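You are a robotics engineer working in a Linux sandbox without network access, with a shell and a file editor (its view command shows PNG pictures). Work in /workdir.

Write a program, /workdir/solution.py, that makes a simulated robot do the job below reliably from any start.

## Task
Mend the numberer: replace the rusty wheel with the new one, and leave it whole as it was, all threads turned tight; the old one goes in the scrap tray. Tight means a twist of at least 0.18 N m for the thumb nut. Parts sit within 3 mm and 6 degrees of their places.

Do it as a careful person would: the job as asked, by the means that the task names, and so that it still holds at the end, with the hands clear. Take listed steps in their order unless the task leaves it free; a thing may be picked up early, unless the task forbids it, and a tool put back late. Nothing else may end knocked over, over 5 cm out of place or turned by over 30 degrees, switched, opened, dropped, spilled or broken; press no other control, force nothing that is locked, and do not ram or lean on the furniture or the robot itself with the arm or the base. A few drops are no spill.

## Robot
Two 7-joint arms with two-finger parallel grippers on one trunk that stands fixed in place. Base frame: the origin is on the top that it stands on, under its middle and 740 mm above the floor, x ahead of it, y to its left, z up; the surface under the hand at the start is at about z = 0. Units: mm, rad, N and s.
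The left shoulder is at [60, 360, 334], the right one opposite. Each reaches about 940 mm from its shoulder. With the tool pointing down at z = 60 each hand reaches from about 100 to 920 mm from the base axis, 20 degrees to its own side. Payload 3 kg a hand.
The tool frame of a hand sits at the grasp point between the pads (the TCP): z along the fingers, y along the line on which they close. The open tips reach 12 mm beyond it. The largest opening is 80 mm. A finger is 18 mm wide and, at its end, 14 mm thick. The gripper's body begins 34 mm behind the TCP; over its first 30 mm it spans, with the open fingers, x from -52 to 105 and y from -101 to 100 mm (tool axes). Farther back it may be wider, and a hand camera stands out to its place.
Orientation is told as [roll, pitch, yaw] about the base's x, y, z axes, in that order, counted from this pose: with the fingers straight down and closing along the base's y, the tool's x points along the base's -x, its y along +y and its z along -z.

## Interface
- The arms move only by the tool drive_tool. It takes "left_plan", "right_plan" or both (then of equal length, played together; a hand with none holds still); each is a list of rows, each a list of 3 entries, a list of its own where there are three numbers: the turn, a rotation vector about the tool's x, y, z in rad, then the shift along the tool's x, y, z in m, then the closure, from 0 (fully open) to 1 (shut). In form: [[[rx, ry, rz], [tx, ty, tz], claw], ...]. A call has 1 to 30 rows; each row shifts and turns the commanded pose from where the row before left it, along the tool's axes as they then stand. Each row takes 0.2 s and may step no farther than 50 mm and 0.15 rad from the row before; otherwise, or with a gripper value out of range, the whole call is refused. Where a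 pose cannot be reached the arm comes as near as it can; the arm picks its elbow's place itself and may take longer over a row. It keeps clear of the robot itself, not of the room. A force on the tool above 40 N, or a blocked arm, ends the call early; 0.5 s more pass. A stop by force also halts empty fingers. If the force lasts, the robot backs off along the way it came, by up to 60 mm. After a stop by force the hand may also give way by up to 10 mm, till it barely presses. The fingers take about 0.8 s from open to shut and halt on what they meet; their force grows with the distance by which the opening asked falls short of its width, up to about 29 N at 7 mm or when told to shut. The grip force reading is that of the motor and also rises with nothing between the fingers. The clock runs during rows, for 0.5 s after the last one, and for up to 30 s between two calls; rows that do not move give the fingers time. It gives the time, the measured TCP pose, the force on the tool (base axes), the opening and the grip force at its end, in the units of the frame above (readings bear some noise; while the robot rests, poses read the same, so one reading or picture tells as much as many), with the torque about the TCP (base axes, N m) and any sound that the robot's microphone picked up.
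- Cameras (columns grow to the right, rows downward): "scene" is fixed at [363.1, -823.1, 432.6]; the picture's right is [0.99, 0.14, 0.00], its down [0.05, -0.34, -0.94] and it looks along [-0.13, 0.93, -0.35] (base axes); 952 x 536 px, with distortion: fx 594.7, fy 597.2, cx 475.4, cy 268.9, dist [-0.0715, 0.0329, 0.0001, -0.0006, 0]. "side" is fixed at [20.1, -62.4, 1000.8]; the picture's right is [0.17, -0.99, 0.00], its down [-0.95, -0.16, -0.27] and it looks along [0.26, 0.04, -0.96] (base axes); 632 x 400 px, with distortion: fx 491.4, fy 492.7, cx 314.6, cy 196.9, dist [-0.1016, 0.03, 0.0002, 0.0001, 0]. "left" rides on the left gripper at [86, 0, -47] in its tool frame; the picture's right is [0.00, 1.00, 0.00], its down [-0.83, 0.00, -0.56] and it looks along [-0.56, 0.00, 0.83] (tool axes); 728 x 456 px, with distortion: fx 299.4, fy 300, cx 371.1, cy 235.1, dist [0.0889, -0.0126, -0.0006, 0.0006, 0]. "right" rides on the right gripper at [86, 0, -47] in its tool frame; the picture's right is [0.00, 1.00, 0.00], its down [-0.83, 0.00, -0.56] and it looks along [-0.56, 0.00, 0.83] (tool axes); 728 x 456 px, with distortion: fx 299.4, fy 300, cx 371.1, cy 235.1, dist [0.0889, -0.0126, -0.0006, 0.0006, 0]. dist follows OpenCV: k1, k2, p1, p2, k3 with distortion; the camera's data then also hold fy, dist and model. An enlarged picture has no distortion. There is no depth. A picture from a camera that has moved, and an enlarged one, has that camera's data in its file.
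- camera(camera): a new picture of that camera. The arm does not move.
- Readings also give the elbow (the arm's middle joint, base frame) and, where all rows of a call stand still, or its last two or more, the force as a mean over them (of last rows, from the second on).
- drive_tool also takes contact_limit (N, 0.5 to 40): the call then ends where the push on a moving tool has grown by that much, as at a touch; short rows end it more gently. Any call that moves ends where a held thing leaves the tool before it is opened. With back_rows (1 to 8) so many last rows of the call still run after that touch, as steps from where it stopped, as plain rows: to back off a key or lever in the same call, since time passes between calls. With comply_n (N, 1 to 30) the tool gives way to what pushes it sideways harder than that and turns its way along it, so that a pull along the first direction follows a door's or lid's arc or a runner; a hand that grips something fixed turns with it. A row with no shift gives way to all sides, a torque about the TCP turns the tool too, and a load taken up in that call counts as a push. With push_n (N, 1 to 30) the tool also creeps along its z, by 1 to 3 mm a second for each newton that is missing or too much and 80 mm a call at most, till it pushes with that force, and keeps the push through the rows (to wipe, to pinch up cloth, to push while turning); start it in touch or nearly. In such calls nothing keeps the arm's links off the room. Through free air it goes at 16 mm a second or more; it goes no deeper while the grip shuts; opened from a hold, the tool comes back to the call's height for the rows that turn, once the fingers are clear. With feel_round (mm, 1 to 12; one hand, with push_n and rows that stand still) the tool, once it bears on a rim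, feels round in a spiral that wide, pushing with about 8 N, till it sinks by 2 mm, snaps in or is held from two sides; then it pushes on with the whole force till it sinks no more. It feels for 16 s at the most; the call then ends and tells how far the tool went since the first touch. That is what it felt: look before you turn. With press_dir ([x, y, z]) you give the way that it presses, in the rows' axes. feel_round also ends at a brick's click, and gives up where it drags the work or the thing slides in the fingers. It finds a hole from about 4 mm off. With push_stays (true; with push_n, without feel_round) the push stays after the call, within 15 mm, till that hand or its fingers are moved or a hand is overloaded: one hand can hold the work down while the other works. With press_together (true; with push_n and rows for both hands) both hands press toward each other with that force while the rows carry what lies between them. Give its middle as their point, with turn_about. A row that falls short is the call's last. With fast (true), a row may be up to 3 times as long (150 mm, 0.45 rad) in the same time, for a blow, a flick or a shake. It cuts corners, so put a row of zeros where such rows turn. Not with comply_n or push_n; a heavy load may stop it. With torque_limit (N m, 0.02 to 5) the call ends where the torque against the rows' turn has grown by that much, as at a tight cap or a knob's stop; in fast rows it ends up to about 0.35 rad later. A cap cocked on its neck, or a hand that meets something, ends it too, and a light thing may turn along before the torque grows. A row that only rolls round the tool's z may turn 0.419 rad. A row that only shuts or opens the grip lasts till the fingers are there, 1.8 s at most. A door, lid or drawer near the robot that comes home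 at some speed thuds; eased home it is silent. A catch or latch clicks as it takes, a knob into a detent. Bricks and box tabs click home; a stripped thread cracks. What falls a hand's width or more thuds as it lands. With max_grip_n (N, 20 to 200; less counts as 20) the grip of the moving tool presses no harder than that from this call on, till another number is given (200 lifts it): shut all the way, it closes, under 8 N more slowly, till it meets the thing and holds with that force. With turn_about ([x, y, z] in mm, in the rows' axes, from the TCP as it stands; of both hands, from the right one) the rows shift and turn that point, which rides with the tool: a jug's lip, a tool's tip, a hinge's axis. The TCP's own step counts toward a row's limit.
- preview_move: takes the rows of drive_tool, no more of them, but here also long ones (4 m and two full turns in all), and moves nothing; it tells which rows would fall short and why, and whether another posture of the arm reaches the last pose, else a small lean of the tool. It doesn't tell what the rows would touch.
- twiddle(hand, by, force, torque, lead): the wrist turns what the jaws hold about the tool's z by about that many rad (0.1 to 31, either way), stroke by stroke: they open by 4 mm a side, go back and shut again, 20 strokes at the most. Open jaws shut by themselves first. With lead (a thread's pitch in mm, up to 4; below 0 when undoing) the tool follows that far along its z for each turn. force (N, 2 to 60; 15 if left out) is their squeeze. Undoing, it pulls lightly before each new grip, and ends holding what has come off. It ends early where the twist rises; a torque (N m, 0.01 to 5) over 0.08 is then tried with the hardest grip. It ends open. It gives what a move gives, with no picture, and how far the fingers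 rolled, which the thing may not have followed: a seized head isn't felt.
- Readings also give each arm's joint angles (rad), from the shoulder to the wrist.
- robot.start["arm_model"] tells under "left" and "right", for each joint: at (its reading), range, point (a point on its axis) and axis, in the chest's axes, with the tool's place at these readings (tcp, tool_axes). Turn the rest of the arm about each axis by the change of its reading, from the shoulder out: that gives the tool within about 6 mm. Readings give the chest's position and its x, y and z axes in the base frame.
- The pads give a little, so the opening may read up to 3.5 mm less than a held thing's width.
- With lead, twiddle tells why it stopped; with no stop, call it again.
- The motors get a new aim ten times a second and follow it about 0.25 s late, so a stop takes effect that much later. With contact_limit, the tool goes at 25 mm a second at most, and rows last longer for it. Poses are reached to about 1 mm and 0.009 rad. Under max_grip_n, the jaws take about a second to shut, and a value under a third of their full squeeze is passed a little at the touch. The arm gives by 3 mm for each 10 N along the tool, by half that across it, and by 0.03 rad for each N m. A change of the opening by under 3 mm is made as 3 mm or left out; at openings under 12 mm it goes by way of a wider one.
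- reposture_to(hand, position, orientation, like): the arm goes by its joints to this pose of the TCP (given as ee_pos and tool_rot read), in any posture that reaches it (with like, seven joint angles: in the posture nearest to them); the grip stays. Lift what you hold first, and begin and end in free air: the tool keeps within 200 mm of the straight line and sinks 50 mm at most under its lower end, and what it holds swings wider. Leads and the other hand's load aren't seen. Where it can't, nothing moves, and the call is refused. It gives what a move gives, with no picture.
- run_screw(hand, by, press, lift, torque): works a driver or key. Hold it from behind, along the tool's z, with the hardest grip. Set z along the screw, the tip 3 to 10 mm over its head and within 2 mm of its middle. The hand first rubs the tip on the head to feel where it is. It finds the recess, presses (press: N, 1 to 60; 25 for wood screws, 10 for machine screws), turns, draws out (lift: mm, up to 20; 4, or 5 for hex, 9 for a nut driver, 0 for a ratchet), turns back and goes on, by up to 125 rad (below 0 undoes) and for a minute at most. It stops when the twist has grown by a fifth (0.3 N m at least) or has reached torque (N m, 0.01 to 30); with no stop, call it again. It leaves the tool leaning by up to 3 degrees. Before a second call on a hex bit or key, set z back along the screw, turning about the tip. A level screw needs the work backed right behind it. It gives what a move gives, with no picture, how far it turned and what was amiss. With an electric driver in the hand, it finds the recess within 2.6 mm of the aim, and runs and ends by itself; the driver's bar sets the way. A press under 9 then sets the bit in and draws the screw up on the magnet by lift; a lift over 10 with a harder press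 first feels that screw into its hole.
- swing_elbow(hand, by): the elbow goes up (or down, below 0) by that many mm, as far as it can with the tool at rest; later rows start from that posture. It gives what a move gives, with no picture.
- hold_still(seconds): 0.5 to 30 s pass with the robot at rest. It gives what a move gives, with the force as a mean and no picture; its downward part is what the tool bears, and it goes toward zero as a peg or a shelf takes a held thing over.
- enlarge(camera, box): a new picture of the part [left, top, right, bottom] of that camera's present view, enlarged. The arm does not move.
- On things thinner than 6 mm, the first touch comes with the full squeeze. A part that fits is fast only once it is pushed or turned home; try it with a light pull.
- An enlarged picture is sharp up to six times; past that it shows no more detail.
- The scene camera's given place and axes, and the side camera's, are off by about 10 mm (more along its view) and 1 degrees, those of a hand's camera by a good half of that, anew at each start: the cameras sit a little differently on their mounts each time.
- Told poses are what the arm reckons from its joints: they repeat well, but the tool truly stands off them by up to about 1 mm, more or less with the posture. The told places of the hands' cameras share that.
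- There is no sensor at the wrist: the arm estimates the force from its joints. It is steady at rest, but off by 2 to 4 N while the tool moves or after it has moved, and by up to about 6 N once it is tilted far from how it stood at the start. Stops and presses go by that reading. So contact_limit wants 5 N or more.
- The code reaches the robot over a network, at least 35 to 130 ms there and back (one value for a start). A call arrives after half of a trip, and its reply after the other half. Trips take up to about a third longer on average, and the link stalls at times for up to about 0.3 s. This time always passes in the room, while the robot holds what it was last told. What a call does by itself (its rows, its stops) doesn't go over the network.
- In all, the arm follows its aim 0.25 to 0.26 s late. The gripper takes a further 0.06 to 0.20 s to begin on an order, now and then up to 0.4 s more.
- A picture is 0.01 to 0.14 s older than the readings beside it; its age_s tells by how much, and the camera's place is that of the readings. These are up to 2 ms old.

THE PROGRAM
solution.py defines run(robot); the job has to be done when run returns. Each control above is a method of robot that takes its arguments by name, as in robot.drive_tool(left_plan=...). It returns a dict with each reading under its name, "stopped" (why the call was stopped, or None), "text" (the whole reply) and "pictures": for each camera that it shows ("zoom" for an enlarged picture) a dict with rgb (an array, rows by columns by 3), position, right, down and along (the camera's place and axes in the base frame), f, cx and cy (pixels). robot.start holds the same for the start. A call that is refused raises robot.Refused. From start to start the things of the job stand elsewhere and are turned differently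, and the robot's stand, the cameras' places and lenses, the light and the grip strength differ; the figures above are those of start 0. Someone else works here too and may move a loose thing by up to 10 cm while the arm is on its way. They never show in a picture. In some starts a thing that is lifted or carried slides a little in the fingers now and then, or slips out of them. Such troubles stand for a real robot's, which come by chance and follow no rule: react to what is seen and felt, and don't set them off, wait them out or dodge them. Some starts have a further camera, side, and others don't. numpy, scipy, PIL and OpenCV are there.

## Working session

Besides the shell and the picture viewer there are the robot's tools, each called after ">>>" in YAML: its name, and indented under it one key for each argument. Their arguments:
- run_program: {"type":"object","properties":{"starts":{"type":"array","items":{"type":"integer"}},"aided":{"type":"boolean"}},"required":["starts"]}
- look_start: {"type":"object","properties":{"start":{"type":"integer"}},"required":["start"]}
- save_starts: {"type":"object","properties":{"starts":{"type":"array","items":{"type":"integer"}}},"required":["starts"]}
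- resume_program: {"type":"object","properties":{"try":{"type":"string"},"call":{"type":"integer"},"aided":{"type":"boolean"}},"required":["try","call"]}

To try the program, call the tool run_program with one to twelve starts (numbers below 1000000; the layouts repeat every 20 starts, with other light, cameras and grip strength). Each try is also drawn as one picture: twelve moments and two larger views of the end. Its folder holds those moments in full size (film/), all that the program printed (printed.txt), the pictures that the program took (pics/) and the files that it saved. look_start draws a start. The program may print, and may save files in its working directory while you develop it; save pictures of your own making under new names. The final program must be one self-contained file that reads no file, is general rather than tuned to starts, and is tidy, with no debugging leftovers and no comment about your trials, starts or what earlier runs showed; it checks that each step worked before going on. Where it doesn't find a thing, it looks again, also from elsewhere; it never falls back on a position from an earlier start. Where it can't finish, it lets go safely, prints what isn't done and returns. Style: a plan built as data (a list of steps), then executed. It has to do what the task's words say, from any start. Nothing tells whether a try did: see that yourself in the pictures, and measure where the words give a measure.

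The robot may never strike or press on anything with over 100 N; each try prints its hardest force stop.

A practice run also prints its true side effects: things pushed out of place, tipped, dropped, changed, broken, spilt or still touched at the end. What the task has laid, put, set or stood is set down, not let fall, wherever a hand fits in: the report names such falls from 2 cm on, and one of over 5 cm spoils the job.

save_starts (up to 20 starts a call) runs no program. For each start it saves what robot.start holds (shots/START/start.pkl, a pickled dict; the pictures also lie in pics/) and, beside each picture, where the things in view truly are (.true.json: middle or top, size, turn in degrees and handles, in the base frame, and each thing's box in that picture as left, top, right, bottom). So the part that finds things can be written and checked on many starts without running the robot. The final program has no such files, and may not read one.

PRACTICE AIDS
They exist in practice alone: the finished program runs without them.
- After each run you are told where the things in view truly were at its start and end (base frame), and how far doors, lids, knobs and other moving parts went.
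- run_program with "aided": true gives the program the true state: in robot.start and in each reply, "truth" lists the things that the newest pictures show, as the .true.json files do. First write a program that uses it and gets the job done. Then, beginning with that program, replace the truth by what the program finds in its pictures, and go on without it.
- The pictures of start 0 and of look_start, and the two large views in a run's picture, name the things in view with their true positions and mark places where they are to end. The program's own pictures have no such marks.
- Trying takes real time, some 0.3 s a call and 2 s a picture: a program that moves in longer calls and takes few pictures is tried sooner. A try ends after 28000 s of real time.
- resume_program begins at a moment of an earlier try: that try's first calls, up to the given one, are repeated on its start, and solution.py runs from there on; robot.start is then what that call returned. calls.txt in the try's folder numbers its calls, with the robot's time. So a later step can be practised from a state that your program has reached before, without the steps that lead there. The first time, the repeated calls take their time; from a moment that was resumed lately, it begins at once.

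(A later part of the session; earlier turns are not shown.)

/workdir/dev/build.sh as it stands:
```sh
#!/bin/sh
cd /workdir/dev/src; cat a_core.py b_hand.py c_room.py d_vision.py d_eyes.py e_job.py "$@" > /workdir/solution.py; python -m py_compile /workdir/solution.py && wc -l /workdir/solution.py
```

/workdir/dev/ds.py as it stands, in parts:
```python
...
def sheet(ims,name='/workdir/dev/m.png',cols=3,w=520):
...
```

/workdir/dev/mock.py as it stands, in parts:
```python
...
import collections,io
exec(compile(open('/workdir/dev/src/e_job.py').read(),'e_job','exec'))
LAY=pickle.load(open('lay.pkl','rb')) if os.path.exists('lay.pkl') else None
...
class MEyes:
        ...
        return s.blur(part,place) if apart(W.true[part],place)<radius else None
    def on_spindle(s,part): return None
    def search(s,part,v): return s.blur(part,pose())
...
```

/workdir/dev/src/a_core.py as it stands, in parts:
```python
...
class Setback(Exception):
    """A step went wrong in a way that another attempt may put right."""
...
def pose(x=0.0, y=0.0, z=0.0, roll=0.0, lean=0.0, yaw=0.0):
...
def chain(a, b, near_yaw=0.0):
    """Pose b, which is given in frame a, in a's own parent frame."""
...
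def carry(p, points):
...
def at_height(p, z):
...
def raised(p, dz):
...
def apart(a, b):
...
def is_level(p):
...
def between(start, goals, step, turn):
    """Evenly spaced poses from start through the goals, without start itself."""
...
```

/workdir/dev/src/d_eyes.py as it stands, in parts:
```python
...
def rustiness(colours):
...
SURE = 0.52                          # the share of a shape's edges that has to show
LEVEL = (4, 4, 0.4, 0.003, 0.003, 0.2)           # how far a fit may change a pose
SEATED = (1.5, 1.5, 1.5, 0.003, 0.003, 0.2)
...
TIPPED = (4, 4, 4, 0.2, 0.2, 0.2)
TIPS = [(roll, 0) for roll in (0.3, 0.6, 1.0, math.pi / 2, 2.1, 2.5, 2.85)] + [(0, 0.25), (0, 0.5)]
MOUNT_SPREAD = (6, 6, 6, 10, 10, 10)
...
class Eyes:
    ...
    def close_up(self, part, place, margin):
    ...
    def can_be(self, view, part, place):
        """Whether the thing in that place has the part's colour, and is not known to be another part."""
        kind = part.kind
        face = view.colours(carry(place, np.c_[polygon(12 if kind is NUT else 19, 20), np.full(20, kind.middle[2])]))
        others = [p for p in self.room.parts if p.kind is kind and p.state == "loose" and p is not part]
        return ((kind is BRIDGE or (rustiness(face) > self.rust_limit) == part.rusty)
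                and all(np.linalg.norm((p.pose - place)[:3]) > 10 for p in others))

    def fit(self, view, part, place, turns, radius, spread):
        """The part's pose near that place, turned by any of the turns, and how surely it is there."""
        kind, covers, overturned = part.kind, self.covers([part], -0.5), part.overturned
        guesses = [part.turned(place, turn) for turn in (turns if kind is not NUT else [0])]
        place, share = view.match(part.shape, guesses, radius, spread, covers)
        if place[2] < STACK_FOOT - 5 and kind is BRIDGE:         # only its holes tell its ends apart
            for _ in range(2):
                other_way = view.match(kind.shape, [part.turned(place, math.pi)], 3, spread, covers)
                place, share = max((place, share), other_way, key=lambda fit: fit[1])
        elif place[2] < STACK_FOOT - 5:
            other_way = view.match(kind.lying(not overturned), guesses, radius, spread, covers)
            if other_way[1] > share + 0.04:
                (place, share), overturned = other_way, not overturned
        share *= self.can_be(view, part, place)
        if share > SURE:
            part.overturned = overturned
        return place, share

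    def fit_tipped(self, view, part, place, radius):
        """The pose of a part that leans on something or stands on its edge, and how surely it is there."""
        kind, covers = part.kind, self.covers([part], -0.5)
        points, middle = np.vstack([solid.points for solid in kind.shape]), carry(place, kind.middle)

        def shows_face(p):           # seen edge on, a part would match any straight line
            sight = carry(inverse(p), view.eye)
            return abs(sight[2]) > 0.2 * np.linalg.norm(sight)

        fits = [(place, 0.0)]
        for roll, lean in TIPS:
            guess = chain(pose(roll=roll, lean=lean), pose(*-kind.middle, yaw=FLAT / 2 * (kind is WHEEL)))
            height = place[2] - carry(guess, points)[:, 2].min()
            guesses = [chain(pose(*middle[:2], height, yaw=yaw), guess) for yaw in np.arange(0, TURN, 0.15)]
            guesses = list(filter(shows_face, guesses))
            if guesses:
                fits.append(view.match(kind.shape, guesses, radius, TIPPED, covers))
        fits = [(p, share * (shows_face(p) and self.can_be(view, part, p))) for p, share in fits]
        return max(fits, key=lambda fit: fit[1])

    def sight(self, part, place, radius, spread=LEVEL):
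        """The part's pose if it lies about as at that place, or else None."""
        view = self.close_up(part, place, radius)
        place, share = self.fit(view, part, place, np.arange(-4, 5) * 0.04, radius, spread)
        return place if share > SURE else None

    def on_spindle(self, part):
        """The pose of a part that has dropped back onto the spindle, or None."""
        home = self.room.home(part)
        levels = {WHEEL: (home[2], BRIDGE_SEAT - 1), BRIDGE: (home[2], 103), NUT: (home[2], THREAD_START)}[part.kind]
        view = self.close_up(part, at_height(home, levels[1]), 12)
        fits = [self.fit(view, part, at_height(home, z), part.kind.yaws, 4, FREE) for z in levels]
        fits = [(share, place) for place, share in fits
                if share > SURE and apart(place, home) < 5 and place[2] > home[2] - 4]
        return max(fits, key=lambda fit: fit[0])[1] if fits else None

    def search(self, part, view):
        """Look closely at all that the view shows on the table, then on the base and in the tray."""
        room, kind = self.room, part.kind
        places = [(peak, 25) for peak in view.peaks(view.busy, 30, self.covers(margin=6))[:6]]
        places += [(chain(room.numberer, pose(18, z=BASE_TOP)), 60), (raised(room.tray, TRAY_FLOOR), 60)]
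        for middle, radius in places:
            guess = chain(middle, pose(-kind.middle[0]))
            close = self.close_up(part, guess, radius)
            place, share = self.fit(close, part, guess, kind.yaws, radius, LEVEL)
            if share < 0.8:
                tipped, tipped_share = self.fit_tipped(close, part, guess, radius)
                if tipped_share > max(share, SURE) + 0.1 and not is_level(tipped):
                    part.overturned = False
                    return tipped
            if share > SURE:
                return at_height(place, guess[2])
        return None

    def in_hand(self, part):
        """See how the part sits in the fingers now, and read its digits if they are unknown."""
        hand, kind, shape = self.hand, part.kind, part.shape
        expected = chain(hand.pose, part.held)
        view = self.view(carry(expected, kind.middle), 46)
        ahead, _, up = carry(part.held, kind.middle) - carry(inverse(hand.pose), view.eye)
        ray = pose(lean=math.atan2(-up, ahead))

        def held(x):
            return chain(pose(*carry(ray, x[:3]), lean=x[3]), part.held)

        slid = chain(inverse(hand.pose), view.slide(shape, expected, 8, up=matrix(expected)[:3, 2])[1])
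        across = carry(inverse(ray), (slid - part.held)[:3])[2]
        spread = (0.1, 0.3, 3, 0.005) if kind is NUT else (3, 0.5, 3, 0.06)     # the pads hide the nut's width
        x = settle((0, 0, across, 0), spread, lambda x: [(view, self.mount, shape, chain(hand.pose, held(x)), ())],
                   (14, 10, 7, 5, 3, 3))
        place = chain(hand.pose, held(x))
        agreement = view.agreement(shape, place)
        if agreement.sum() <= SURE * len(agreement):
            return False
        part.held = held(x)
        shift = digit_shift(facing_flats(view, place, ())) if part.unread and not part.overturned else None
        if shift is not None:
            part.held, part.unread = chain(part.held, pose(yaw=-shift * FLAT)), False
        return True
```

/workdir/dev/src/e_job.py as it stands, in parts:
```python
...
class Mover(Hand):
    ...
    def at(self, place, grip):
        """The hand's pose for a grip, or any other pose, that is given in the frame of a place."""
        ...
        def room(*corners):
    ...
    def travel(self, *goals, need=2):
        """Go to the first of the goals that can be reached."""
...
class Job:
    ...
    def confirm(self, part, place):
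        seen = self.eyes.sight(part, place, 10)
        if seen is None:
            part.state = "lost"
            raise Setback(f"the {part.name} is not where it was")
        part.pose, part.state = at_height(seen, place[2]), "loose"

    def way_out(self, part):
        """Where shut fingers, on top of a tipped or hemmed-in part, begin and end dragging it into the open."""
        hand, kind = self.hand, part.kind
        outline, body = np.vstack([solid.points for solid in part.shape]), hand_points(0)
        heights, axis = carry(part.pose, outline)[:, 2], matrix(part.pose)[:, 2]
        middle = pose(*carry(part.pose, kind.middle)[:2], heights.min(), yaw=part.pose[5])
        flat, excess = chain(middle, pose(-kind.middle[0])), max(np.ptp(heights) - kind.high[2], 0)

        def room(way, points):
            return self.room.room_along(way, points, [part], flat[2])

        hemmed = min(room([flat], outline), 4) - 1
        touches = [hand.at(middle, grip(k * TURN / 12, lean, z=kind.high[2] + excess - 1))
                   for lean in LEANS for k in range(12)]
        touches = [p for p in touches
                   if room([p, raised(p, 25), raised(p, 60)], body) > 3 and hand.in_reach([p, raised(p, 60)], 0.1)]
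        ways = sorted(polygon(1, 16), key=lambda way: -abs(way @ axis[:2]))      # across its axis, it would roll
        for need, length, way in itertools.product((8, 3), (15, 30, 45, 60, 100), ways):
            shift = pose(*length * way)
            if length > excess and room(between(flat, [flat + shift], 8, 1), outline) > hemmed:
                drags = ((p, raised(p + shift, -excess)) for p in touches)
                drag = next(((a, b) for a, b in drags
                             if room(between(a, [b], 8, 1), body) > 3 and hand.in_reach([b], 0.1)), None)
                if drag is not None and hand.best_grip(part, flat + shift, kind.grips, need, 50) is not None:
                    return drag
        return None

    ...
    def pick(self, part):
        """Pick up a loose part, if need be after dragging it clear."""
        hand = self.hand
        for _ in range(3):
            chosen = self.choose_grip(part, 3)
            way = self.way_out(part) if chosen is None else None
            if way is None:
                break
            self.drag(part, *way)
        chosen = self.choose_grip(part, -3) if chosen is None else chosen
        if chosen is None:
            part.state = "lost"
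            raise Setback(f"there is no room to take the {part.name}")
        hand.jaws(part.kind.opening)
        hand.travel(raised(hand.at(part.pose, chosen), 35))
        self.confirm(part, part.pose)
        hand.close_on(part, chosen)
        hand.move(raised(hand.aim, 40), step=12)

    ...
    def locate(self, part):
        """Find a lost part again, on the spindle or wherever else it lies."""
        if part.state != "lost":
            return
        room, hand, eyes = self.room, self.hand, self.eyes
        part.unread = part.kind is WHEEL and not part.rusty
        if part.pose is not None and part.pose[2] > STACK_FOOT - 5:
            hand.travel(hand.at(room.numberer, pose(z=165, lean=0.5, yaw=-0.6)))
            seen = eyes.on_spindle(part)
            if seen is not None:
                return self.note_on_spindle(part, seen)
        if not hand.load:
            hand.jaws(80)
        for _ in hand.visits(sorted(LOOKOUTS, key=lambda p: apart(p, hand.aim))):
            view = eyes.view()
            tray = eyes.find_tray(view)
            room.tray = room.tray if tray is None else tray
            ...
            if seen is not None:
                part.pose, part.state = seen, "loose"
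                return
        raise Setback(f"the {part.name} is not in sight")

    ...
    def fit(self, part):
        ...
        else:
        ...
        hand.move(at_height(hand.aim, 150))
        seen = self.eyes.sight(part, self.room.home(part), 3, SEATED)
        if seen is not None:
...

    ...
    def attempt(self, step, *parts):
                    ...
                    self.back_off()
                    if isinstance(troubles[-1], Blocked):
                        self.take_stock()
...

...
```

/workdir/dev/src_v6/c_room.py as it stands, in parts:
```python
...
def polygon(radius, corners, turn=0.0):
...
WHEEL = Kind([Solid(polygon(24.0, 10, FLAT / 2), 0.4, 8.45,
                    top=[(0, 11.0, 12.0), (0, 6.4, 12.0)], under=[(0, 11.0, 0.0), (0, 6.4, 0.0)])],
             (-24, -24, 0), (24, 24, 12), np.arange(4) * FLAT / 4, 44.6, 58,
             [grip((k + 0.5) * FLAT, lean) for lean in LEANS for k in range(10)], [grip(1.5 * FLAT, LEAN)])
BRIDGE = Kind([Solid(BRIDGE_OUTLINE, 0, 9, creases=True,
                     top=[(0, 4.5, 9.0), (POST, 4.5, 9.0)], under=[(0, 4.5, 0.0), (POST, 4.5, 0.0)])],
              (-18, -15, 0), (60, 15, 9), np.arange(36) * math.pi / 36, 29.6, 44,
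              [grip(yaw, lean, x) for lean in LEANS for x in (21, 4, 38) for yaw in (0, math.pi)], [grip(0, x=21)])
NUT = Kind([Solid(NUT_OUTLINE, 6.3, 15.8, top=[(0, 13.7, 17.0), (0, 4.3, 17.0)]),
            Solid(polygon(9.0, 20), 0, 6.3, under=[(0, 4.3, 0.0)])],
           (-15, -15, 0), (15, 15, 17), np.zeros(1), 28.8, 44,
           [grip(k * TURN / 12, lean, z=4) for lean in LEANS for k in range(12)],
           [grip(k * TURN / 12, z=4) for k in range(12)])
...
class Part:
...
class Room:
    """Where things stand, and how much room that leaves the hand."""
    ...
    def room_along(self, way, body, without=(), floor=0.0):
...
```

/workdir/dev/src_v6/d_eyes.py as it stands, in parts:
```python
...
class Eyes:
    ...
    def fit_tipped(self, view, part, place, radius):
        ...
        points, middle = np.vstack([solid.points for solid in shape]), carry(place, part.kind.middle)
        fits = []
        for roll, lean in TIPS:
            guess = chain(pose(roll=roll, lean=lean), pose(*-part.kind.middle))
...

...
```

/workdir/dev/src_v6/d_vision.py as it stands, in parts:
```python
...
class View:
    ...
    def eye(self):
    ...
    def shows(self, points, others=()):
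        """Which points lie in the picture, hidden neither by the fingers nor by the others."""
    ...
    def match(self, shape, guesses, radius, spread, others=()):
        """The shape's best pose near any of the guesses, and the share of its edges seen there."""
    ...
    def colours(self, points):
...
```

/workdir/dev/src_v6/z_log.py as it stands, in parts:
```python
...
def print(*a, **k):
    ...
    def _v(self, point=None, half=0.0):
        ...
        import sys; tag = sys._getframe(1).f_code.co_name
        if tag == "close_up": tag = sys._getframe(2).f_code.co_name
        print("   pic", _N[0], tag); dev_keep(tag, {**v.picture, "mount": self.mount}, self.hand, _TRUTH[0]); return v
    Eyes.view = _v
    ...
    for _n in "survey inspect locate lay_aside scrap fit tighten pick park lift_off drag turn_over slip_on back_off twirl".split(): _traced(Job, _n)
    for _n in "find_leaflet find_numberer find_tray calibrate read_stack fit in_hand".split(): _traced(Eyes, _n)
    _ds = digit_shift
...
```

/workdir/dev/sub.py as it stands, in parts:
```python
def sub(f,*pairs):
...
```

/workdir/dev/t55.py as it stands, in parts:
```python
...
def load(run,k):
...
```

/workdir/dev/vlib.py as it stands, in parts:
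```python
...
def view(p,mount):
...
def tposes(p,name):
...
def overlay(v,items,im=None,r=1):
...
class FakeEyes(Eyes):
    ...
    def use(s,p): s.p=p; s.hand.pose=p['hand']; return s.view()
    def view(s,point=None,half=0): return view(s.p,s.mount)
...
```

```bash
cd /workdir/dev; cat > t64.py <<'EOF'
from vlib import *
import re
G=np.array([(x,y,4.5) for x in np.arange(-10,56,4.) for y in (-9,-6,6,9)])
for run in sorted(glob.glob('/workdir/runs/03[5-7]*')):
    L=open(run+'/out.txt').read().splitlines(); out=[]; tab=[]; n=0
    for f in sorted(glob.glob(run+'/p0[0-5]*.pkl')):
        p=pickle.load(open(f,'rb'))
        if p['tag'] not in ('inspect','sight','search'): continue
        q=tposes(p,'brass bridge')
        if not q: continue
        p=load(f); v=view(p,p['mount']); pts=carry(q[0],G+[0,0,4.5]); ok=v.shows(pts)
        if ok.mean()<.9: continue
        out.append(round(rustiness(v.colours(pts)),2))
        if q[0][2]<3: tab.append(round(rustiness(v.colours(carry(q[0],G+[0,35,0]))),2))
    print(os.path.basename(run),out,'table',tab)
EOF
OMP_NUM_THREADS=1 python t64.py; grep -B1 "Again: tilt bridge" ../runs/039_start5/out.txt ../runs/039_start14/out.txt -B2 | cut -c1-130
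```

```text
035_start57 [0.92, 0.19, 0.31, 0.92, 1.07, 1.23, 1.02, 1.04, 1.11, 1.16, 1.02, 1.06, 0.9, 0.66, 1.15, 1.15, 0.22] table [0.28, 0.26, 0.29, 0.27, 0.27, 0.27, 0.29]
035_start58 [0.96, 0.39, 0.16, 0.73, 1.14, 1.29, 1.02, 0.9, 1.12, 1.11, 1.12, 1.12, 1.1, 0.19] table [0.3, 0.29, 0.29, 0.3]
035_start59 [0.74, 0.22, 0.19, 1.04, 1.12, 0.96, 1.02, 1.17, 1.18, 0.74, 1.05, 1.02, 0.21] table [0.21, 0.2, 0.21, 0.2]
035_start60 [0.81, 0.24, 0.15, 0.88, 1.06, 1.11, 1.03, 0.98, 1.12, 1.15, 1.07, 0.24] table [0.27, 0.28]
035_start61 [0.76, 0.28, 0.13, 0.74, 1.03, 1.09, 1.03, 0.92, 1.05, 1.06, 1.02, 0.24] table [0.24, 0.23]
035_start63 [0.75, 0.02, 0.13, 1.3, 1.05, 1.19, 0.8, 0.94, 1.0, 1.03, 1.0, 0.18] table [0.17, 0.18]
035_start64 [0.59, 0.28, 0.2, 0.79, 1.07, 0.93, 1.06, 1.07, 1.12, 1.1, 1.1, 0.27] table [0.29, 0.3]
035_start92 [0.98, 0.23, 0.19, 0.75, 1.12, 1.07, 1.01, 0.88, 1.13, 1.15, 1.08, 0.26] table [0.25, 0.27]
036_start60 [0.76, 0.23, 0.16, 0.92, 1.06, 1.05, 1.0, 0.94, 1.12] table [0.27]
036_start66 [0.86, 0.39, 0.01, 0.72, 1.0, 0.88, 0.89, 0.6, 1.03] table [0.17]
036_start69 [1.03, 0.38, 0.18, 0.83, 1.04, 0.98, 0.92, 0.78, 1.08, 1.1, 1.06] table [0.26, 0.27]
036_start70 [0.94, 0.14, 0.24, 0.88, 1.11, 1.17, 1.07, 0.95, 1.08, 1.09, 1.09] table [0.29, 0.28]
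036_start72 [0.82, 0.16, 0.1, 1.01, 0.96, 0.85, 0.82, 1.03, 0.96] table [0.19, 0.2]
036_start79 [0.95, 0.2, 0.21, 1.07, 1.17, 1.03, 1.05, 1.12] table [0.3]
037_start66 [0.82, 0.51, 0.02, 0.71, 1.0, 1.0, 0.95, 0.62, 1.0, 1.02, 1.03] table [0.16, 0.23, 0.21]
037_start72 [0.82, 0.18, 0.08, 0.99, 0.93, 0.87, 0.8, 1.03] table [0.19]
037_start76 [0.77, -0.05, 0.01, 0.74, 0.94, 0.72, 0.8, 0.78, 0.91, 0.89, 0.94] table [0.13, 0.14]
037_start78 [0.83, 0.13, 0.22, 1.19, 1.08, 1.27, 0.79, 0.99, 1.09, 1.05, 1.09] table [0.28, 0.27]
037_start79 [0.94, 0.22, 0.23, 1.1, 1.22, 1.02, 1.03, 1.15, 1.17, 1.12] table [0.3, 0.3]
037_start80 [0.9, 0.2, 0.06, 0.62, 1.03, 0.99, 0.96, 0.19, 1.07, 1.07, 1.02] table [0.23, 0.25]
../runs/039_start5/out.txt-   pic 40 search
../runs/039_start5/out.txt-   fit [430.44 -24.04   0.09  -0.    -0.    -4.77] 0.63  from [408.  30.   0.   0.]
../runs/039_start5/out.txt:Again: tilt bridge [430.44 -24.04   0.    -0.    -0.    -4.77]
--
../runs/039_start5/out.txt-   pic 46 search
../runs/039_start5/out.txt-   fit [ 570.28 -294.26   -0.01   -0.      0.      1.52] 0.41  from [ 525. -279.    0.    0.]
../runs/039_start5/out.txt:Again: tilt bridge [ 575.07 -239.94   12.89    2.82   -0.01   -1.62]
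--
../runs/039_start5/out.txt-   pic 52 search
../runs/039_start5/out.txt-   fit [ 570.52 -291.96   -0.03   -0.      0.      1.52] 0.41  from [ 525. -288.    0.    0.]
../runs/039_start5/out.txt:Again: tilt bridge [ 569.37 -295.19    4.63    0.32    0.03    1.51]
--
../runs/039_start5/out.txt-   pic 54 search
../runs/039_start5/out.txt-   fit [435.6  -23.33   0.17  -0.    -0.    -4.68] 0.54  from [405.  30.   0.   0.]
../runs/039_start5/out.txt:Again: tilt bridge [432.85  19.59  13.33   0.14   0.04  -1.54]
--
../runs/039_start14/out.txt-   pic 38 search
../runs/039_start14/out.txt-   fit [436.19  65.39   0.14   0.    -0.    -1.48] 0.78  from [405.  75.   0.   0.]
../runs/039_start14/out.txt:Again: tilt bridge [436.19  65.39   0.     0.    -0.    -1.48]
--
../runs/039_start14/out.txt-   pic 56 search
../runs/039_start14/out.txt-   fit [449.83  71.44   0.15   0.    -0.    -1.48] 0.73  from [417.  81.   0.   0.]
../runs/039_start14/out.txt:Again: tilt bridge [449.83  71.44   0.     0.    -0.    -1.48]
--
../runs/039_start14/out.txt-   pic 62 search
../runs/039_start14/out.txt-   fit [358.75 -35.42  -0.    -0.     0.     1.44] 0.14  from [312. -18.   0.   0.]
../runs/039_start14/out.txt:Again: tilt bridge [360.01 -37.51   8.79   0.24   0.01   1.57]
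--
../runs/039_start14/out.txt-   pic 73 search
../runs/039_start14/out.txt-   fit [453.99  31.65   0.22  -0.    -0.    -4.62] 0.59  from [435.  81.   0.   0.]
../runs/039_start14/out.txt:Again: tilt bridge [453.99  31.65   0.    -0.    -0.    -4.62]
--
../runs/039_start14/out.txt-STEP back_off 860.7
../runs/039_start14/out.txt-STEP locate ('bridge', 'loose', '') 874.2
../runs/039_start14/out.txt:Again: tilt bridge [447.61  64.12   0.    -0.     0.    -7.91]
--
../runs/039_start14/out.txt-   pic 77 search
../runs/039_start14/out.txt-   fit [456.06  65.03  -0.03   0.     0.    -1.92] 0.64  from [429.  78.   0.   0.]
../runs/039_start14/out.txt:Again: tilt bridge [456.06  65.03   0.     0.     0.    -1.92]
--
../runs/039_start14/out.txt-   pic 80 search
../runs/039_start14/out.txt-   fit [441.98  25.47  -0.01  -0.     0.    -5.05] 0.57  from [429.  78.   0.   0.]
../runs/039_start14/out.txt:Again: tilt bridge [441.98  25.47   0.    -0.     0.    -5.05]
--
../runs/039_start14/out.txt-   pic 83 search
../runs/039_start14/out.txt-   fit [455.76  64.99  -0.02   0.     0.    -1.91] 0.64  from [426.  78.   0.   0.]
../runs/039_start14/out.txt:Again: tilt bridge [455.76  64.99   0.     0.     0.    -1.91]
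--
../runs/039_start14/out.txt-   pic 86 search
../runs/039_start14/out.txt-   fit [441.9   25.56   0.01  -0.    -0.    -5.06] 0.55  from [429.  78.   0.   0.]
../runs/039_start14/out.txt:Again: tilt bridge [451.57  68.97  26.26   0.15   0.43  -1.79]
```

```bash
cd /workdir/dev; python - <<'EOF'
from sub import sub
sub('d_eyes.py',
(("    def sight(self","    def on_spindle("),'''    def sight(self, part, place, radius, turns=SLIGHT_TURNS):
        """The pose of a part that lies loose near that place, level or tipped; or None."""
        view = self.close_up(part, place, radius)
        level, share = self.fit(view, part, place, turns, radius, LEVEL)
        if share < 0.8:
            tipped, tipped_share = self.fit_tipped(view, part, place, radius + 15)
            if tipped_share > max(share, SURE) + 0.1 and not is_level(tipped):
                part.overturned = False
                return tipped
        return at_height(level, place[2]) if share > SURE else None

    def at_home(self, part):
        """The pose of a part that has just been put on the spindle, or None."""
        home = self.room.home(part)
        place, share = self.fit(self.close_up(part, home, 3), part, home, SLIGHT_TURNS, 3, SEATED)
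        return place if share > SURE else None

'''),
(("        for middle, radius in places:","    def in_hand("),'''        sightings = (self.sight(part, chain(middle, pose(-kind.middle[0])), radius, kind.yaws)
                     for middle, radius in places)
        return next((seen for seen in sightings if seen is not None), None)

'''),
("TIPS = [","SLIGHT_TURNS = np.arange(-4, 5) * 0.04\nTIPS = ["),
(('''        kind = part.kind
        face = view''',"    def fit(self, view"),'''        kind = part.kind
        ring = np.c_[polygon(19 if kind is WHEEL else 12, 20), np.zeros(20)] + kind.middle
        rust = rustiness(view.colours(carry(place, ring)))
        if kind is BRIDGE:           # its brass can glare white, but only from close by
            return rust > 0.45 or view.eye[2] < 330
        others = [p for p in self.room.parts if p.kind is kind and p.state == "loose" and p is not part]
        return (rust > self.rust_limit) == part.rusty and all(np.linalg.norm((p.pose - place)[:3]) > 10 for p in others)

'''))
sub('e_job.py',
('part.pose, part.state = at_height(seen, place[2]), "loose"\n','part.pose, part.state = seen, "loose"\n'),
("seen = self.eyes.sight(part, self.room.home(part), 3, SEATED)","seen = self.eyes.at_home(part)"),
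('''        hand.travel(raised(hand.at(part.pose, chosen), 35))
        self.confirm(part, part.pose)
''','''        hand.travel(raised(hand.at(part.pose, chosen), 35), need=-3)
        self.confirm(part, part.pose)
        if not is_level(part.pose):
            raise Setback(f"the {part.name} lies tipped")
'''),
('''        def room(way, points):
            return self.room.room_along(way, points, [part], flat[2])

        hemmed = min(room([flat], outline), 4) - 1
''','''        def room(way, points=body, floor=kind.high[2] - 0.5):
            return self.room.room_along(way, points, [part], flat[2] + floor)

        hemmed = min(room([flat], outline, 0), 4) - 1
'''),
("if room([p, raised(p, 25), raised(p, 60)], body) > 3 and","if room([p, raised(p, 25), raised(p, 60)]) > 3 and"),
("8, 1), outline) > hemmed","8, 1), outline, 0) > hemmed"),
("if room(between(a, [b], 8, 1), body) > 3","if room(between(a, [b], 8, 1)) > 3"),
("if isinstance(troubles[-1], Blocked):","if isinstance(troubles[-1], Blocked) or len(troubles) % 4 == 0:"))
EOF
cat > t65.py <<'EOF'
from vlib import *
import re
KIND=lambda n: NUT if 'nut' in n else BRIDGE if 'bridge' in n else WHEEL
cases=[]
for f in sorted(glob.glob('/workdir/runs/03[4-7]*/out.txt')):
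    L=open(f).read().splitlines(); N=T=None; name='new wheel'
    for i,l in enumerate(L):
        g=lambda s: np.array(s.split(),float)
        if m:=re.match(r'\s+calibrate \[(.*?)\]',l): N=g(m[1])
        if m:=re.match(r'\s+find_tray \[(.*?)\]',l): T=g(m[1])
        if m:=re.match(r"STEP \w+ \('(.*?)'",l): name=m[1]
        if (m:=re.match(r'\s+pic (\d+) (sight|search)',l)) and i+1<len(L) and (n:=re.match(r'\s+fit \[(.*?)\] (\S+) (OVER)?.*from \[(.*?)\]',L[i+1])):
            q=g(n[4])
            if q[2]<25 and .52<float(n[2]) and (float(n[2])<.8 or (name=='bridge' and m[2]=='search')): cases.append((os.path.dirname(f),int(m[1]),name,q,float(n[2]),N,T,m[2],bool(n[3])))
print(len(cases)); n=0
for d,k,name,q,s0,N,T,tag,over in cases[int(sys.argv[1])::2]:
    p=load('%s/p%03d.pkl'%(d,k)); kind=KIND(name); part=Part('x',kind,None,'lost'); part.overturned=over; R=Room([part]); R.numberer,R.tray=N,T; part.rusty=name=='wheel 3'
    E=FakeEyes(R,p['mount']); E.rust_limit=.45; v=E.use(p); g=pose(*q[:3],yaw=q[3])
    r=E.sight(part,g,10) if tag=='sight' else E.sight(part,g,60 if q[2]>1 else 25,kind.yaws); n+=1
    if r is None or not is_level(r): print(os.path.basename(d),k,tag,name,s0,r,[(t['name'],t['tilt']) for t in p['truth'] if 'centre' in t and apart(t['centre'],q)<35],flush=True)
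print(n,'done')
EOF
OMP_NUM_THREADS=1 timeout 560 python t65.py 0 > a.txt & OMP_NUM_THREADS=1 timeout 560 python t65.py 1 > b.txt; wait; cat a.txt b.txt
```

```text
158
035_start57 46 search bridge 0.73 [ 353.8  -144.39   -8.18    0.12   -0.08    0.09] []
037_start72 63 search wheel 4 0.68 [ 313.79 -255.86    6.04    0.18    0.23   -2.91] [('wheel', 16)]
037_start72 87 search wheel 4 0.62 [ 313.65 -256.15    5.9     0.18    0.23   -2.91] [('wheel', 16)]
037_start72 111 search wheel 4 0.65 [ 313.77 -255.62    6.19    0.27   -0.09   -1.68] [('wheel', 16)]
037_start72 134 search wheel 4 0.66 [ 313.6  -255.81    6.25    0.27   -0.09   -1.68] [('wheel', 16)]
037_start72 157 search wheel 4 0.66 [ 313.83 -255.61    6.15    0.17    0.23   -2.91] [('wheel', 16)]
79 done
158
037_start72 52 search wheel 4 0.6 [ 314.04 -256.44    5.42    0.01    0.27    2.72] [('wheel', 16)]
037_start72 75 search wheel 4 0.66 [ 313.66 -255.74    6.49    0.27   -0.09   -1.69] [('wheel', 16)]
037_start72 99 search wheel 4 0.66 [ 313.64 -255.83    5.77    0.01    0.29    2.73] [('wheel', 16)]
037_start72 123 search wheel 4 0.67 [ 313.57 -255.76    5.99    0.18    0.23   -2.91] [('wheel', 16)]
037_start72 145 search wheel 4 0.67 [ 313.83 -255.92    6.24    0.18    0.23   -2.91] [('wheel', 16)]
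037_start72 169 search wheel 4 0.66 [ 313.8  -254.94    7.34    0.      0.29    2.74] [('wheel', 16)]
79 done
```

```bash
cd /workdir/dev; grep -A12 "pic 46 search" ../runs/035_start57/out.txt | cut -c1-120; python - <<'EOF'
from vlib import *
p=load('/workdir/runs/035_start57/p046.pkl'); v=view(p,p['mount']); q=load('/workdir/runs/035_start57/p047.pkl')
sheet([overlay(v,[(BRIDGE.shape,pose(353.8,-144.39,-8.18,.12,-.08,.09))]),v.rgb,q['rgb']]); print([(t['name'],t.get('centre'),t.get('tilt')) for t in p['truth']+q['truth']])
EOF
```

```text
   pic 46 search
   fit [ 352.12 -146.11   -0.15    0.      0.      0.09] 0.73  from [ 324. -150.    0.    0.]
   pic 47 sight
   fit [ 350.89 -146.55   -0.69   -0.      0.      0.09] 0.87  from [ 352.12 -146.11    0.      0.09]
STEP park ('bridge', 'held', '') 640.0
   pic 48 in_hand
   in_hand True [ 0.83  0.35 -0.92  0.    1.47  0.  ] 
   pic 49 sight
   fit [ 363.77 -175.9    -0.77   -0.     -0.      0.01] 0.89  from [ 364.   -174.98    0.     -0.  ]
STEP pick ('bridge', 'loose', '') 648.2
   pic 50 sight
   fit [ 363.91 -175.32   -0.33   -0.      0.      0.  ] 0.88  from [ 363.77 -175.9     0.      0.01]
   pic 51 in_hand
[('wheel', [385.0, -25.0, 36.0], 0), ('wheel', [385.0, -25.0, 48.0], 0), ('wheel', [385.0, -25.0, 60.0], 0), ('wheel', [385.0, -25.0, 72.0], 0), ('wheel', [385.0, -25.0, 84.0], 0), ('brass bridge', [372.0, -144.0, 5.0], 0), ('thumb nut', [286.0, -75.0, 9.0], 0), ('rusty wheel', [307.0, 239.0, 10.0], 0), ('scrap tray', None, None), ('wheel', [385.0, -25.0, 36.0], 0), ('wheel', [385.0, -25.0, 48.0], 0), ('wheel', [385.0, -25.0, 60.0], 0), ('wheel', [385.0, -25.0, 72.0], 0), ('wheel', [385.0, -25.0, 84.0], 0), ('brass bridge', [372.0, -144.0, 5.0], 0), ('thumb nut', [286.0, -75.0, 9.0], 0), ('rusty wheel', [307.0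, 239.0, 10.0], 0), ('scrap tray', None, None), ('numberer leaflet', [638.0, -46.0, 133.0], 0), ('scrap tray', [308.0, 239.0, 16.0], 0)]
```

View /workdir/dev/m.png

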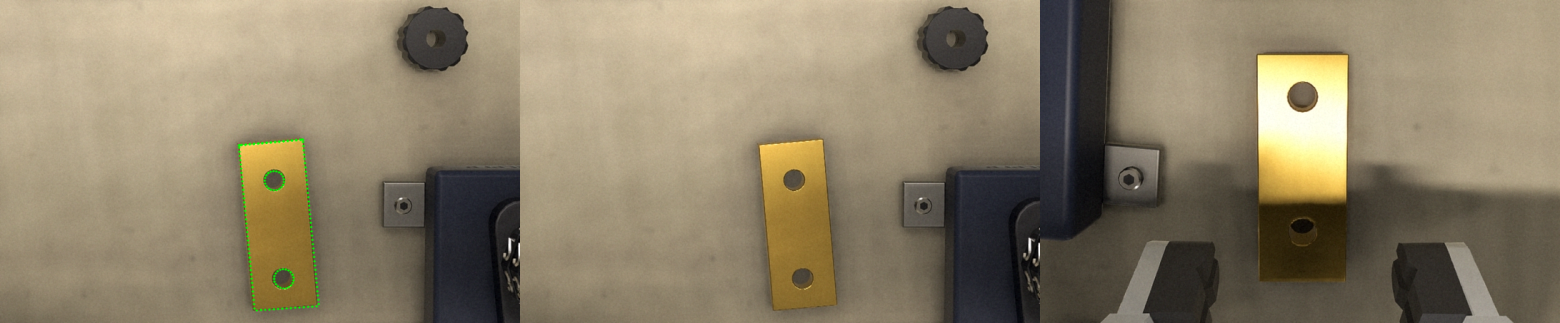

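```bash
cd /workdir/dev; python - <<'EOF'
from sub import sub
sub('d_eyes.py',
('''        fits = [(place, 0.0)]
''','''        fits = []
'''),
('''        fits = [(p, share * (shows_face(p) and self.can_be(view, part, p))) for p, share in fits]
        return max(fits, key=lambda fit: fit[1])
''','''        fits = [(p, share) for p, share in fits
                if shows_face(p) and carry(p, points)[:, 2].min() > place[2] - 5 and self.can_be(view, part, p)]
        return max(fits, key=lambda fit: fit[1], default=(place, 0.0))
'''))
s=open('mock.py').read()
s=s.replace("    def on_spindle(s,part)","    def at_home(s,part): return s.sight(part,s.room.home(part),3)\n    def on_spindle(s,part)")
open('mock.py','w').write(s)
s=open('src/z_log.py').read()
s=s.replace('if tag == "close_up": tag = sys._getframe(2).f_code.co_name','if tag == "close_up": tag = sys._getframe(2).f_code.co_name\n        if tag == "sight" and sys._getframe(3).f_code.co_name == "<genexpr>": tag = "search"')
s=s.replace("read_stack fit in_hand","read_stack fit fit_tipped in_hand")
open('src/z_log.py','w').write(s)
EOF
OMP_NUM_THREADS=1 python t59.py;  OMP_NUM_THREADS=1 python t62.py | head -4; ./build.sh z_log.py y_tip.py; (OMP_NUM_THREADS=1 timeout 400 python mock.py 3 0 1 > a.txt & GAP=3 OMP_NUM_THREADS=1 timeout 400 python mock.py 3 1 2 > b.txt; wait; cat a.txt b.txt | cut -c1-330)
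```

```text
037_start72 52 0.6 0.92 [ 312.6 -255.7   11.2] 16 2.5s
037_start72 53 0.32 0.8 [ 312.53 -254.86   11.35] 16 2.3s
037_start72 55 0.43 0.94 [ 312.06 -255.09   12.07] 16 2.5s
037_start66 46 0.16 0.33 [103.1  185.83  22.07] 55 2.3s
037_start66 54 0.19 0.92 [107.82 187.69  21.03] 89 2.6s
037_start66 50 0.92 0.93 [ 410.63 -323.98    7.93] 0 2.5s
43 [450. 237.   0.   0.] 25 0.36 [432.78 221.79  21.63] 118 [90]
43 [450. 237.   0.   0.] 40 0.36 [432.78 221.79  21.63] 118 [90]
52 [453. 246.   0.   0.] 25 0.45 [445.25 220.6   22.5 ] 87 [90]
52 [453. 246.   0.   0.] 40 0.8 [445.23 212.84  22.31] 90 [90]
1730 /workdir/solution.py
mean [  1.   351.     6.72] max [  1.   453.    14.68]
mean [  1.   326.95   5.91] max [  1.   447.    13.34]
```

>>> run_program:
  starts: [0,5,8,14]
  aided: true

```text
start 0: the program ran to its end; ended at 1096 s after 663 calls; force stops 3, the hardest at 52 N; side effects: none; picture: runs/040_start0/film.png
truly, at the start (base frame, mm): wheel middle [285.0, -75.0, 36.0], turned -90.0 degrees; wheel middle [285.0, -75.0, 48.0], turned -90.0 degrees; wheel middle [285.0, 45.0, 6.0], turned 158.0 degrees; wheel middle [285.0, -75.0, 72.0], turned -90.0 degrees; wheel middle [285.0, -75.0, 84.0], turned -90.0 degrees; brass bridge middle [306.0, -75.0, 96.0], turned -90.0 degrees; thumb nut middle [285.0, -75.0, 108.0], turned -90.0 degrees; rusty wheel middle [285.0, -75.0, 60.0], turned -90.0 degrees; scrap tray top [368.0, 188.0, 4.0], turned -61.0 degrees; numberer leaflet middle [553.0, -175.0, 133.0], turned -91.0 degrees; scrap tray middle [368.0, 188.0, 16.0], turned -61.0 degrees
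truly, at the end (base frame, mm): wheel middle [285.0, -75.0, 36.0], turned -90.0 degrees; wheel middle [285.0, -75.0, 48.0], turned -90.0 degrees; wheel middle [285.0, 45.0, 6.0], turned 158.0 degrees; wheel middle [261.0, -226.0, 6.0], turned 18.0 degrees; wheel middle [535.0, 225.0, 6.0], turned -126.0 degrees; brass bridge middle [360.0, -324.0, 5.0], turned -89.0 degrees; thumb nut middle [360.0, -200.0, 9.0], turned -128.0 degrees; rusty wheel middle [285.0, -75.0, 60.0], turned -90.0 degrees; scrap tray top [368.0, 188.0, 4.0], turned -61.0 degrees; numberer leaflet middle [553.0, -175.0, 133.0], turned -91.0 degrees; scrap tray middle [368.0, 188.0, 16.0], turned -61.0 degrees
Again: tilt wheel 5 [ 307.24 -133.66    9.35    0.      0.64   -1.57]
Again: tilt wheel 4 [443.88 206.44  22.36   1.58  -0.3    1.64]
Again: tilt bridge [338.    15.47   0.    -0.    -0.    -1.45]
Again, as a move was stopped.
Again: tilt bridge [350.26 -14.18   0.    -0.    -0.    -4.69]
Again, as the thumb nut is not where it was.
Again: tilt thumb nut [ 341.12 -286.19    0.      0.     -0.      0.02]
Done

start 5: the program ran to its end; ended at 1106 s after 610 calls; force stops 0; side effects: none; picture: runs/040_start5/film.png
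truly, at the start (base frame, mm): wheel middle [385.0, -75.0, 36.0], turned -90.0 degrees; wheel middle [385.0, -75.0, 48.0], turned -90.0 degrees; wheel middle [229.0, -129.0, 6.0], turned 16.0 degrees; wheel middle [385.0, -75.0, 72.0], turned -90.0 degrees; wheel middle [385.0, -75.0, 84.0], turned -90.0 degrees; brass bridge middle [406.0, -75.0, 96.0], turned -90.0 degrees; thumb nut middle [385.0, -75.0, 108.0], turned -90.0 degrees; rusty wheel middle [385.0, -75.0, 60.0], turned -90.0 degrees; scrap tray top [486.0, 193.0, 4.0], turned -53.0 degrees; numberer leaflet middle [660.0, -145.0, 133.0], turned -93.0 degrees; scrap tray middle [486.0, 193.0, 16.0], turned -53.0 degrees
truly, at the end (base frame, mm): 
Again: tilt wheel 5 [ 405.84 -138.14   10.59    0.01    0.55   -1.56]
Again: tilt wheel 4 [408.61 135.54   0.    -0.    -0.    -0.05]
Again: tilt bridge [436.7   14.32   7.83   0.04  -0.3   -1.58]
Again: tilt thumb nut [ 402.85 -133.18    5.16    0.68   -0.09   -0.1 ]
Again, as the thumb nut is not where it was.
Again: tilt thumb nut [ 396.23 -170.43    0.      0.      0.     -0.01]
Again, as the thumb nut is not where it was.
Again: tilt thumb nut [ 386.26 -200.72    0.      0.      0.      0.05]
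Done

start 8: the program ran to its end; ended at 2587 s after 879 calls; force stops 0; side effects: none; picture: runs/040_start8/film.png
truly, at the start (base frame, mm): wheel middle [285.0, -75.0, 36.0], turned -90.0 degrees; wheel middle [285.0, -75.0, 48.0], turned -90.0 degrees; wheel middle [298.0, -181.0, 6.0], turned 133.0 degrees; wheel middle [285.0, -75.0, 72.0], turned -90.0 degrees; wheel middle [285.0, -75.0, 84.0], turned -90.0 degrees; brass bridge middle [306.0, -75.0, 96.0], turned -90.0 degrees; thumb nut middle [285.0, -75.0, 108.0], turned -90.0 degrees; rusty wheel middle [285.0, -75.0, 60.0], turned -90.0 degrees; scrap tray top [247.0, 258.0, 4.0], turned -93.0 degrees; numberer leaflet middle [569.0, -19.0, 133.0], turned -88.0 degrees
truly, at the end (base frame, mm): wheel middle [285.0, -75.0, 36.0], turned -90.0 degrees; wheel middle [285.0, -75.0, 48.0], turned -90.0 degrees; wheel middle [298.0, -181.0, 6.0], turned 133.0 degrees; wheel middle [384.0, 75.0, 6.0], turned -126.0 degrees; wheel middle [305.0, -138.0, 18.0], turned -67.0 degrees; brass bridge middle [385.0, -300.0, 5.0], turned -90.0 degrees; thumb nut middle [386.0, -200.0, 9.0], turned -91.0 degrees; rusty wheel middle [285.0, -75.0, 60.0], turned -90.0 degrees; scrap tray top [247.0, 258.0, 4.0], turned -93.0 degrees; numberer leaflet middle [569.0, -19.0, 133.0], turned -88.0 degrees
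Again, as the wheel 5 is not in sight.
Again, as the wheel 5 is not in sight.
Again, as the wheel 5 is not in sight.
Again, as the wheel 5 is not in sight.
Again, as there is no clear way for the hand.
Again, as the wheel 5 is not in sight.
Again, as the wheel 5 is not in sight.
Again, as the wheel 5 is not in sight.
Again, as there is no clear way for the hand.
Again, as the wheel 5 is not in sight.
Again, as the wheel 5 is not in sight.
Again, as the wheel 5 is not in sight.
Not done, as the wheel 5 is not in sight: lean; lean; lean; lean

start 14: the program ran to its end; ended at 1073 s after 631 calls; force stops 2, the hardest at 40 N; side effects: none; picture: runs/040_start14/film.png
truly, at the start (base frame, mm): wheel middle [385.0, -25.0, 36.0], turned -90.0 degrees; wheel middle [385.0, -25.0, 48.0], turned -90.0 degrees; wheel middle [271.0, -181.0, 6.0], turned 59.0 degrees; wheel middle [385.0, -25.0, 72.0], turned -90.0 degrees; wheel middle [385.0, -25.0, 84.0], turned -90.0 degrees; brass bridge middle [406.0, -25.0, 96.0], turned -90.0 degrees; thumb nut middle [385.0, -25.0, 108.0], turned -90.0 degrees; rusty wheel middle [385.0, -25.0, 60.0], turned -90.0 degrees; scrap tray top [330.0, 210.0, 4.0], turned -85.0 degrees; numberer leaflet middle [638.0, -17.0, 133.0], turned -100.0 degrees
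truly, at the end (base frame, mm): wheel middle [385.0, -25.0, 36.0], turned -90.0 degrees; wheel middle [385.0, -25.0, 48.0], turned -90.0 degrees; wheel middle [271.0, -181.0, 6.0], turned 59.0 degrees; wheel middle [235.0, 24.0, 6.0], turned -54.0 degrees; wheel middle [385.0, -275.0, 6.0], turned -162.0 degrees; brass bridge middle [561.0, 324.0, 5.0], turned -90.0 degrees; thumb nut middle [285.0, -77.0, 9.0], turned 179.0 degrees; rusty wheel middle [385.0, -25.0, 60.0], turned -90.0 degrees; scrap tray top [330.0, 210.0, 4.0], turned -85.0 degrees; scrap tray middle [330.0, 210.0, 16.0], turned -85.0 degrees; numberer leaflet middle [638.0, -17.0, 133.0], turned -100.0 degrees
Again: tilt wheel 5 [405.95 -89.15   9.75   0.51  -0.16   0.28]
Again, as the wheel 4 is not where it was.
Again: tilt wheel 4 [490.17 184.55   0.     0.    -0.     0.51]
Again: tilt bridge [436.88  67.33   0.    -0.    -0.     4.8 ]
Again: tilt thumb nut [370.87 -77.78  11.42   1.     0.02  -0.01]
Done
```

```bash
cd /workdir/runs; for s in 0 14; do echo == $s; grep -n -B3 "passed its limit" 040_start$s/moves.txt | cut -c1-125; done; grep -n "STEP locate ('wheel 5', 'lost'" 040_start8/out.txt | head -2; awk '/STEP locate \(.wheel 5., .lost/{n++} n==1' 040_start8/out.txt | grep -A1 "  fit \[" | grep -v "^--" | paste - - | awk '{print}' | grep "from \[ *[23][0-9][0-9]\.[0-9]* *-\(1[0-9][0-9]\|75\)" | cut -c1-200
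```

```text
== 0
299-497.7 drive [] [ 307.1  -153.43   64.8     0.      0.     -3.88] err [ 0.1  -0.27 -0.  ] [ 0. -1.  6.] F [-1.0, 1.4, 1.4]
300-498.5 drive [] [ 307.1  -153.43   39.8     0.      0.     -3.88] err [-0.    0.53  0.3 ] [ 0. -1.  6.] F [0.4, 2.0, 1.8] 
301-501.4 drive ['contact_limit'] [ 307.1  -153.43   24.31    0.      0.     -3.88] err [ 0.2  -0.47 -0.01] [ 0. -1.  4.] F [
302:502.6 drive ['push_n', 'press_dir'] [ 308.2  -157.9    24.5     0.      0.     -3.88] err [0. 0. 0.] [0. 0. 0.] F [-0.1, 
--
627-890.2 drive [] [340.45   0.71  61.83   0.     0.    -1.57] err [ 0.15 -0.01  0.57] [2. 3. 5.] F [-1.1, 1.4, 1.0] w 0.0 E 
628-891.0 drive [] [340.45   0.71  36.83   0.     0.    -1.57] err [ 0.35 -0.51  0.47] [4. 3. 5.] F [0.1, 0.6, 2.5] w 0.0 E [
629-892.2 drive ['contact_limit'] [340.45   0.71  36.45   0.     0.    -1.57] err [ 0.35 -0.51 -0.05] [4. 2. 5.] F [0.7, 1.3,
630:893.7 drive ['push_n', 'press_dir'] [346.9    6.9   35.     0.     0.    -1.57] err [0. 0. 0.] [0. 0. 0.] F [-0.6, 1.1, 3
--
686-#    pic 60 sight
687-#    fit [350.26 -14.18   0.1   -0.    -0.    -4.69] 0.57  from [350.02  32.14   0.    -1.56]
688-#     fit_tipped (array([348.34, -10.31,  11.83,   0.05,   0.21,   1.56]), np.float64(0.6106084617795451))
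689:960.6 drive [] [362.2    8.2   42.7   -0.     0.13  -3.09] err [0. 0. 0.] [0. 0. 0.] F [-1.2, 1.7, 1.0] w 43.6 E [210. 23
== 14
273-464.1 drive [] [ 406.48 -106.46   64.8     0.      0.     -4.39] err [ 0.72 -0.74  0.3 ] [ 0. -2.  3.] F [-0.5, 0.1, -0.6
274-464.9 drive [] [ 406.48 -106.46   39.8     0.      0.     -4.39] err [-0.08 -0.24  0.4 ] [0. 0. 3.] F [0.3, -1.2, 0.5] w 
275-467.7 drive ['contact_limit'] [ 406.48 -106.46   24.22    0.      0.     -4.39] err [ 0.42 -0.24 -0.02] [0. 0. 3.] F [-1.
276:468.8 drive ['push_n', 'press_dir'] [ 407.6  -108.     24.1     0.      0.     -4.39] err [0. 0. 0.] [0. 0. 0.] F [-1.2, 
--
317-519.5 drive [] [ 407.37 -107.61   64.8     0.      0.     -4.39] err [ 0.33 -0.59  0.9 ] [0. 0. 2.] F [-0.3, 0.4, 0.1] w 
318-520.3 drive [] [ 407.37 -107.61   39.8     0.      0.     -4.39] err [ 0.23 -0.29  0.3 ] [-2.  0.  2.] F [1.1, -1.1, 0.1]
319-523.2 drive ['contact_limit'] [ 407.37 -107.61   24.31    0.      0.     -4.39] err [ 0.53 -0.59 -0.01] [0. 0. 2.] F [-0.
320:524.6 drive ['push_n', 'press_dir'] [ 413.8  -111.6    24.1     0.      0.     -4.39] err [0. 0. 0.] [0. 0. 0.] F [0.0, -
63:STEP locate ('wheel 5', 'lost', '') 384.3
196:STEP locate ('wheel 5', 'lost', 'unread') 564.4
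   fit [334.85 -53.75  17.51   0.    -0.     0.02] 0.12  from [302.57 -75.25  17.5    0.  ]	    fit_tipped (array([ 304.22, -142.  ,   31.55,    3.11,   -0.17,   -1.43]), np.float64(0.5233072649242916
   fit [300.06 -75.59  17.5   -0.    -0.     0.16] 0.17  from [302.57 -75.25  17.5    0.  ]	    fit_tipped (array([327.54, -79.29,  42.38,   2.14,  -0.24,  -2.69]), np.float64(0.2965183121013121))
   fit [302.57 -75.25  17.5    0.     0.     0.  ] 0.0  from [302.57 -75.25  17.5    0.  ]	    fit_tipped (array([ 298.69, -126.65,   29.23,    0.42,   -0.24,    3.02]), np.float64(0.32752365616056045
   fit [300.42 -73.31  17.5   -0.    -0.     0.31] 0.0  from [302.57 -75.25  17.5    0.  ]	    fit_tipped (array([ 261.69, -101.75,   40.42,    1.57,   -0.33,    0.62]), np.float64(0.02953791394253735
   fit [ 382.55 -188.2    -0.     -0.     -0.      0.16] 0.13  from [ 390. -174.    0.    0.]	    fit_tipped (array([ 382.71, -199.55,   19.1 ,    0.96,   -0.29,    2.15]), np.float64(0.17544376308094
   fit [300.4  -74.77  17.5    0.    -0.     0.47] 0.1  from [302.57 -75.25  17.5    0.  ]	    fit_tipped (array([341.74, -21.48,  36.57,   1.01,  -0.24,   1.84]), np.float64(0.19207662700315953))
```

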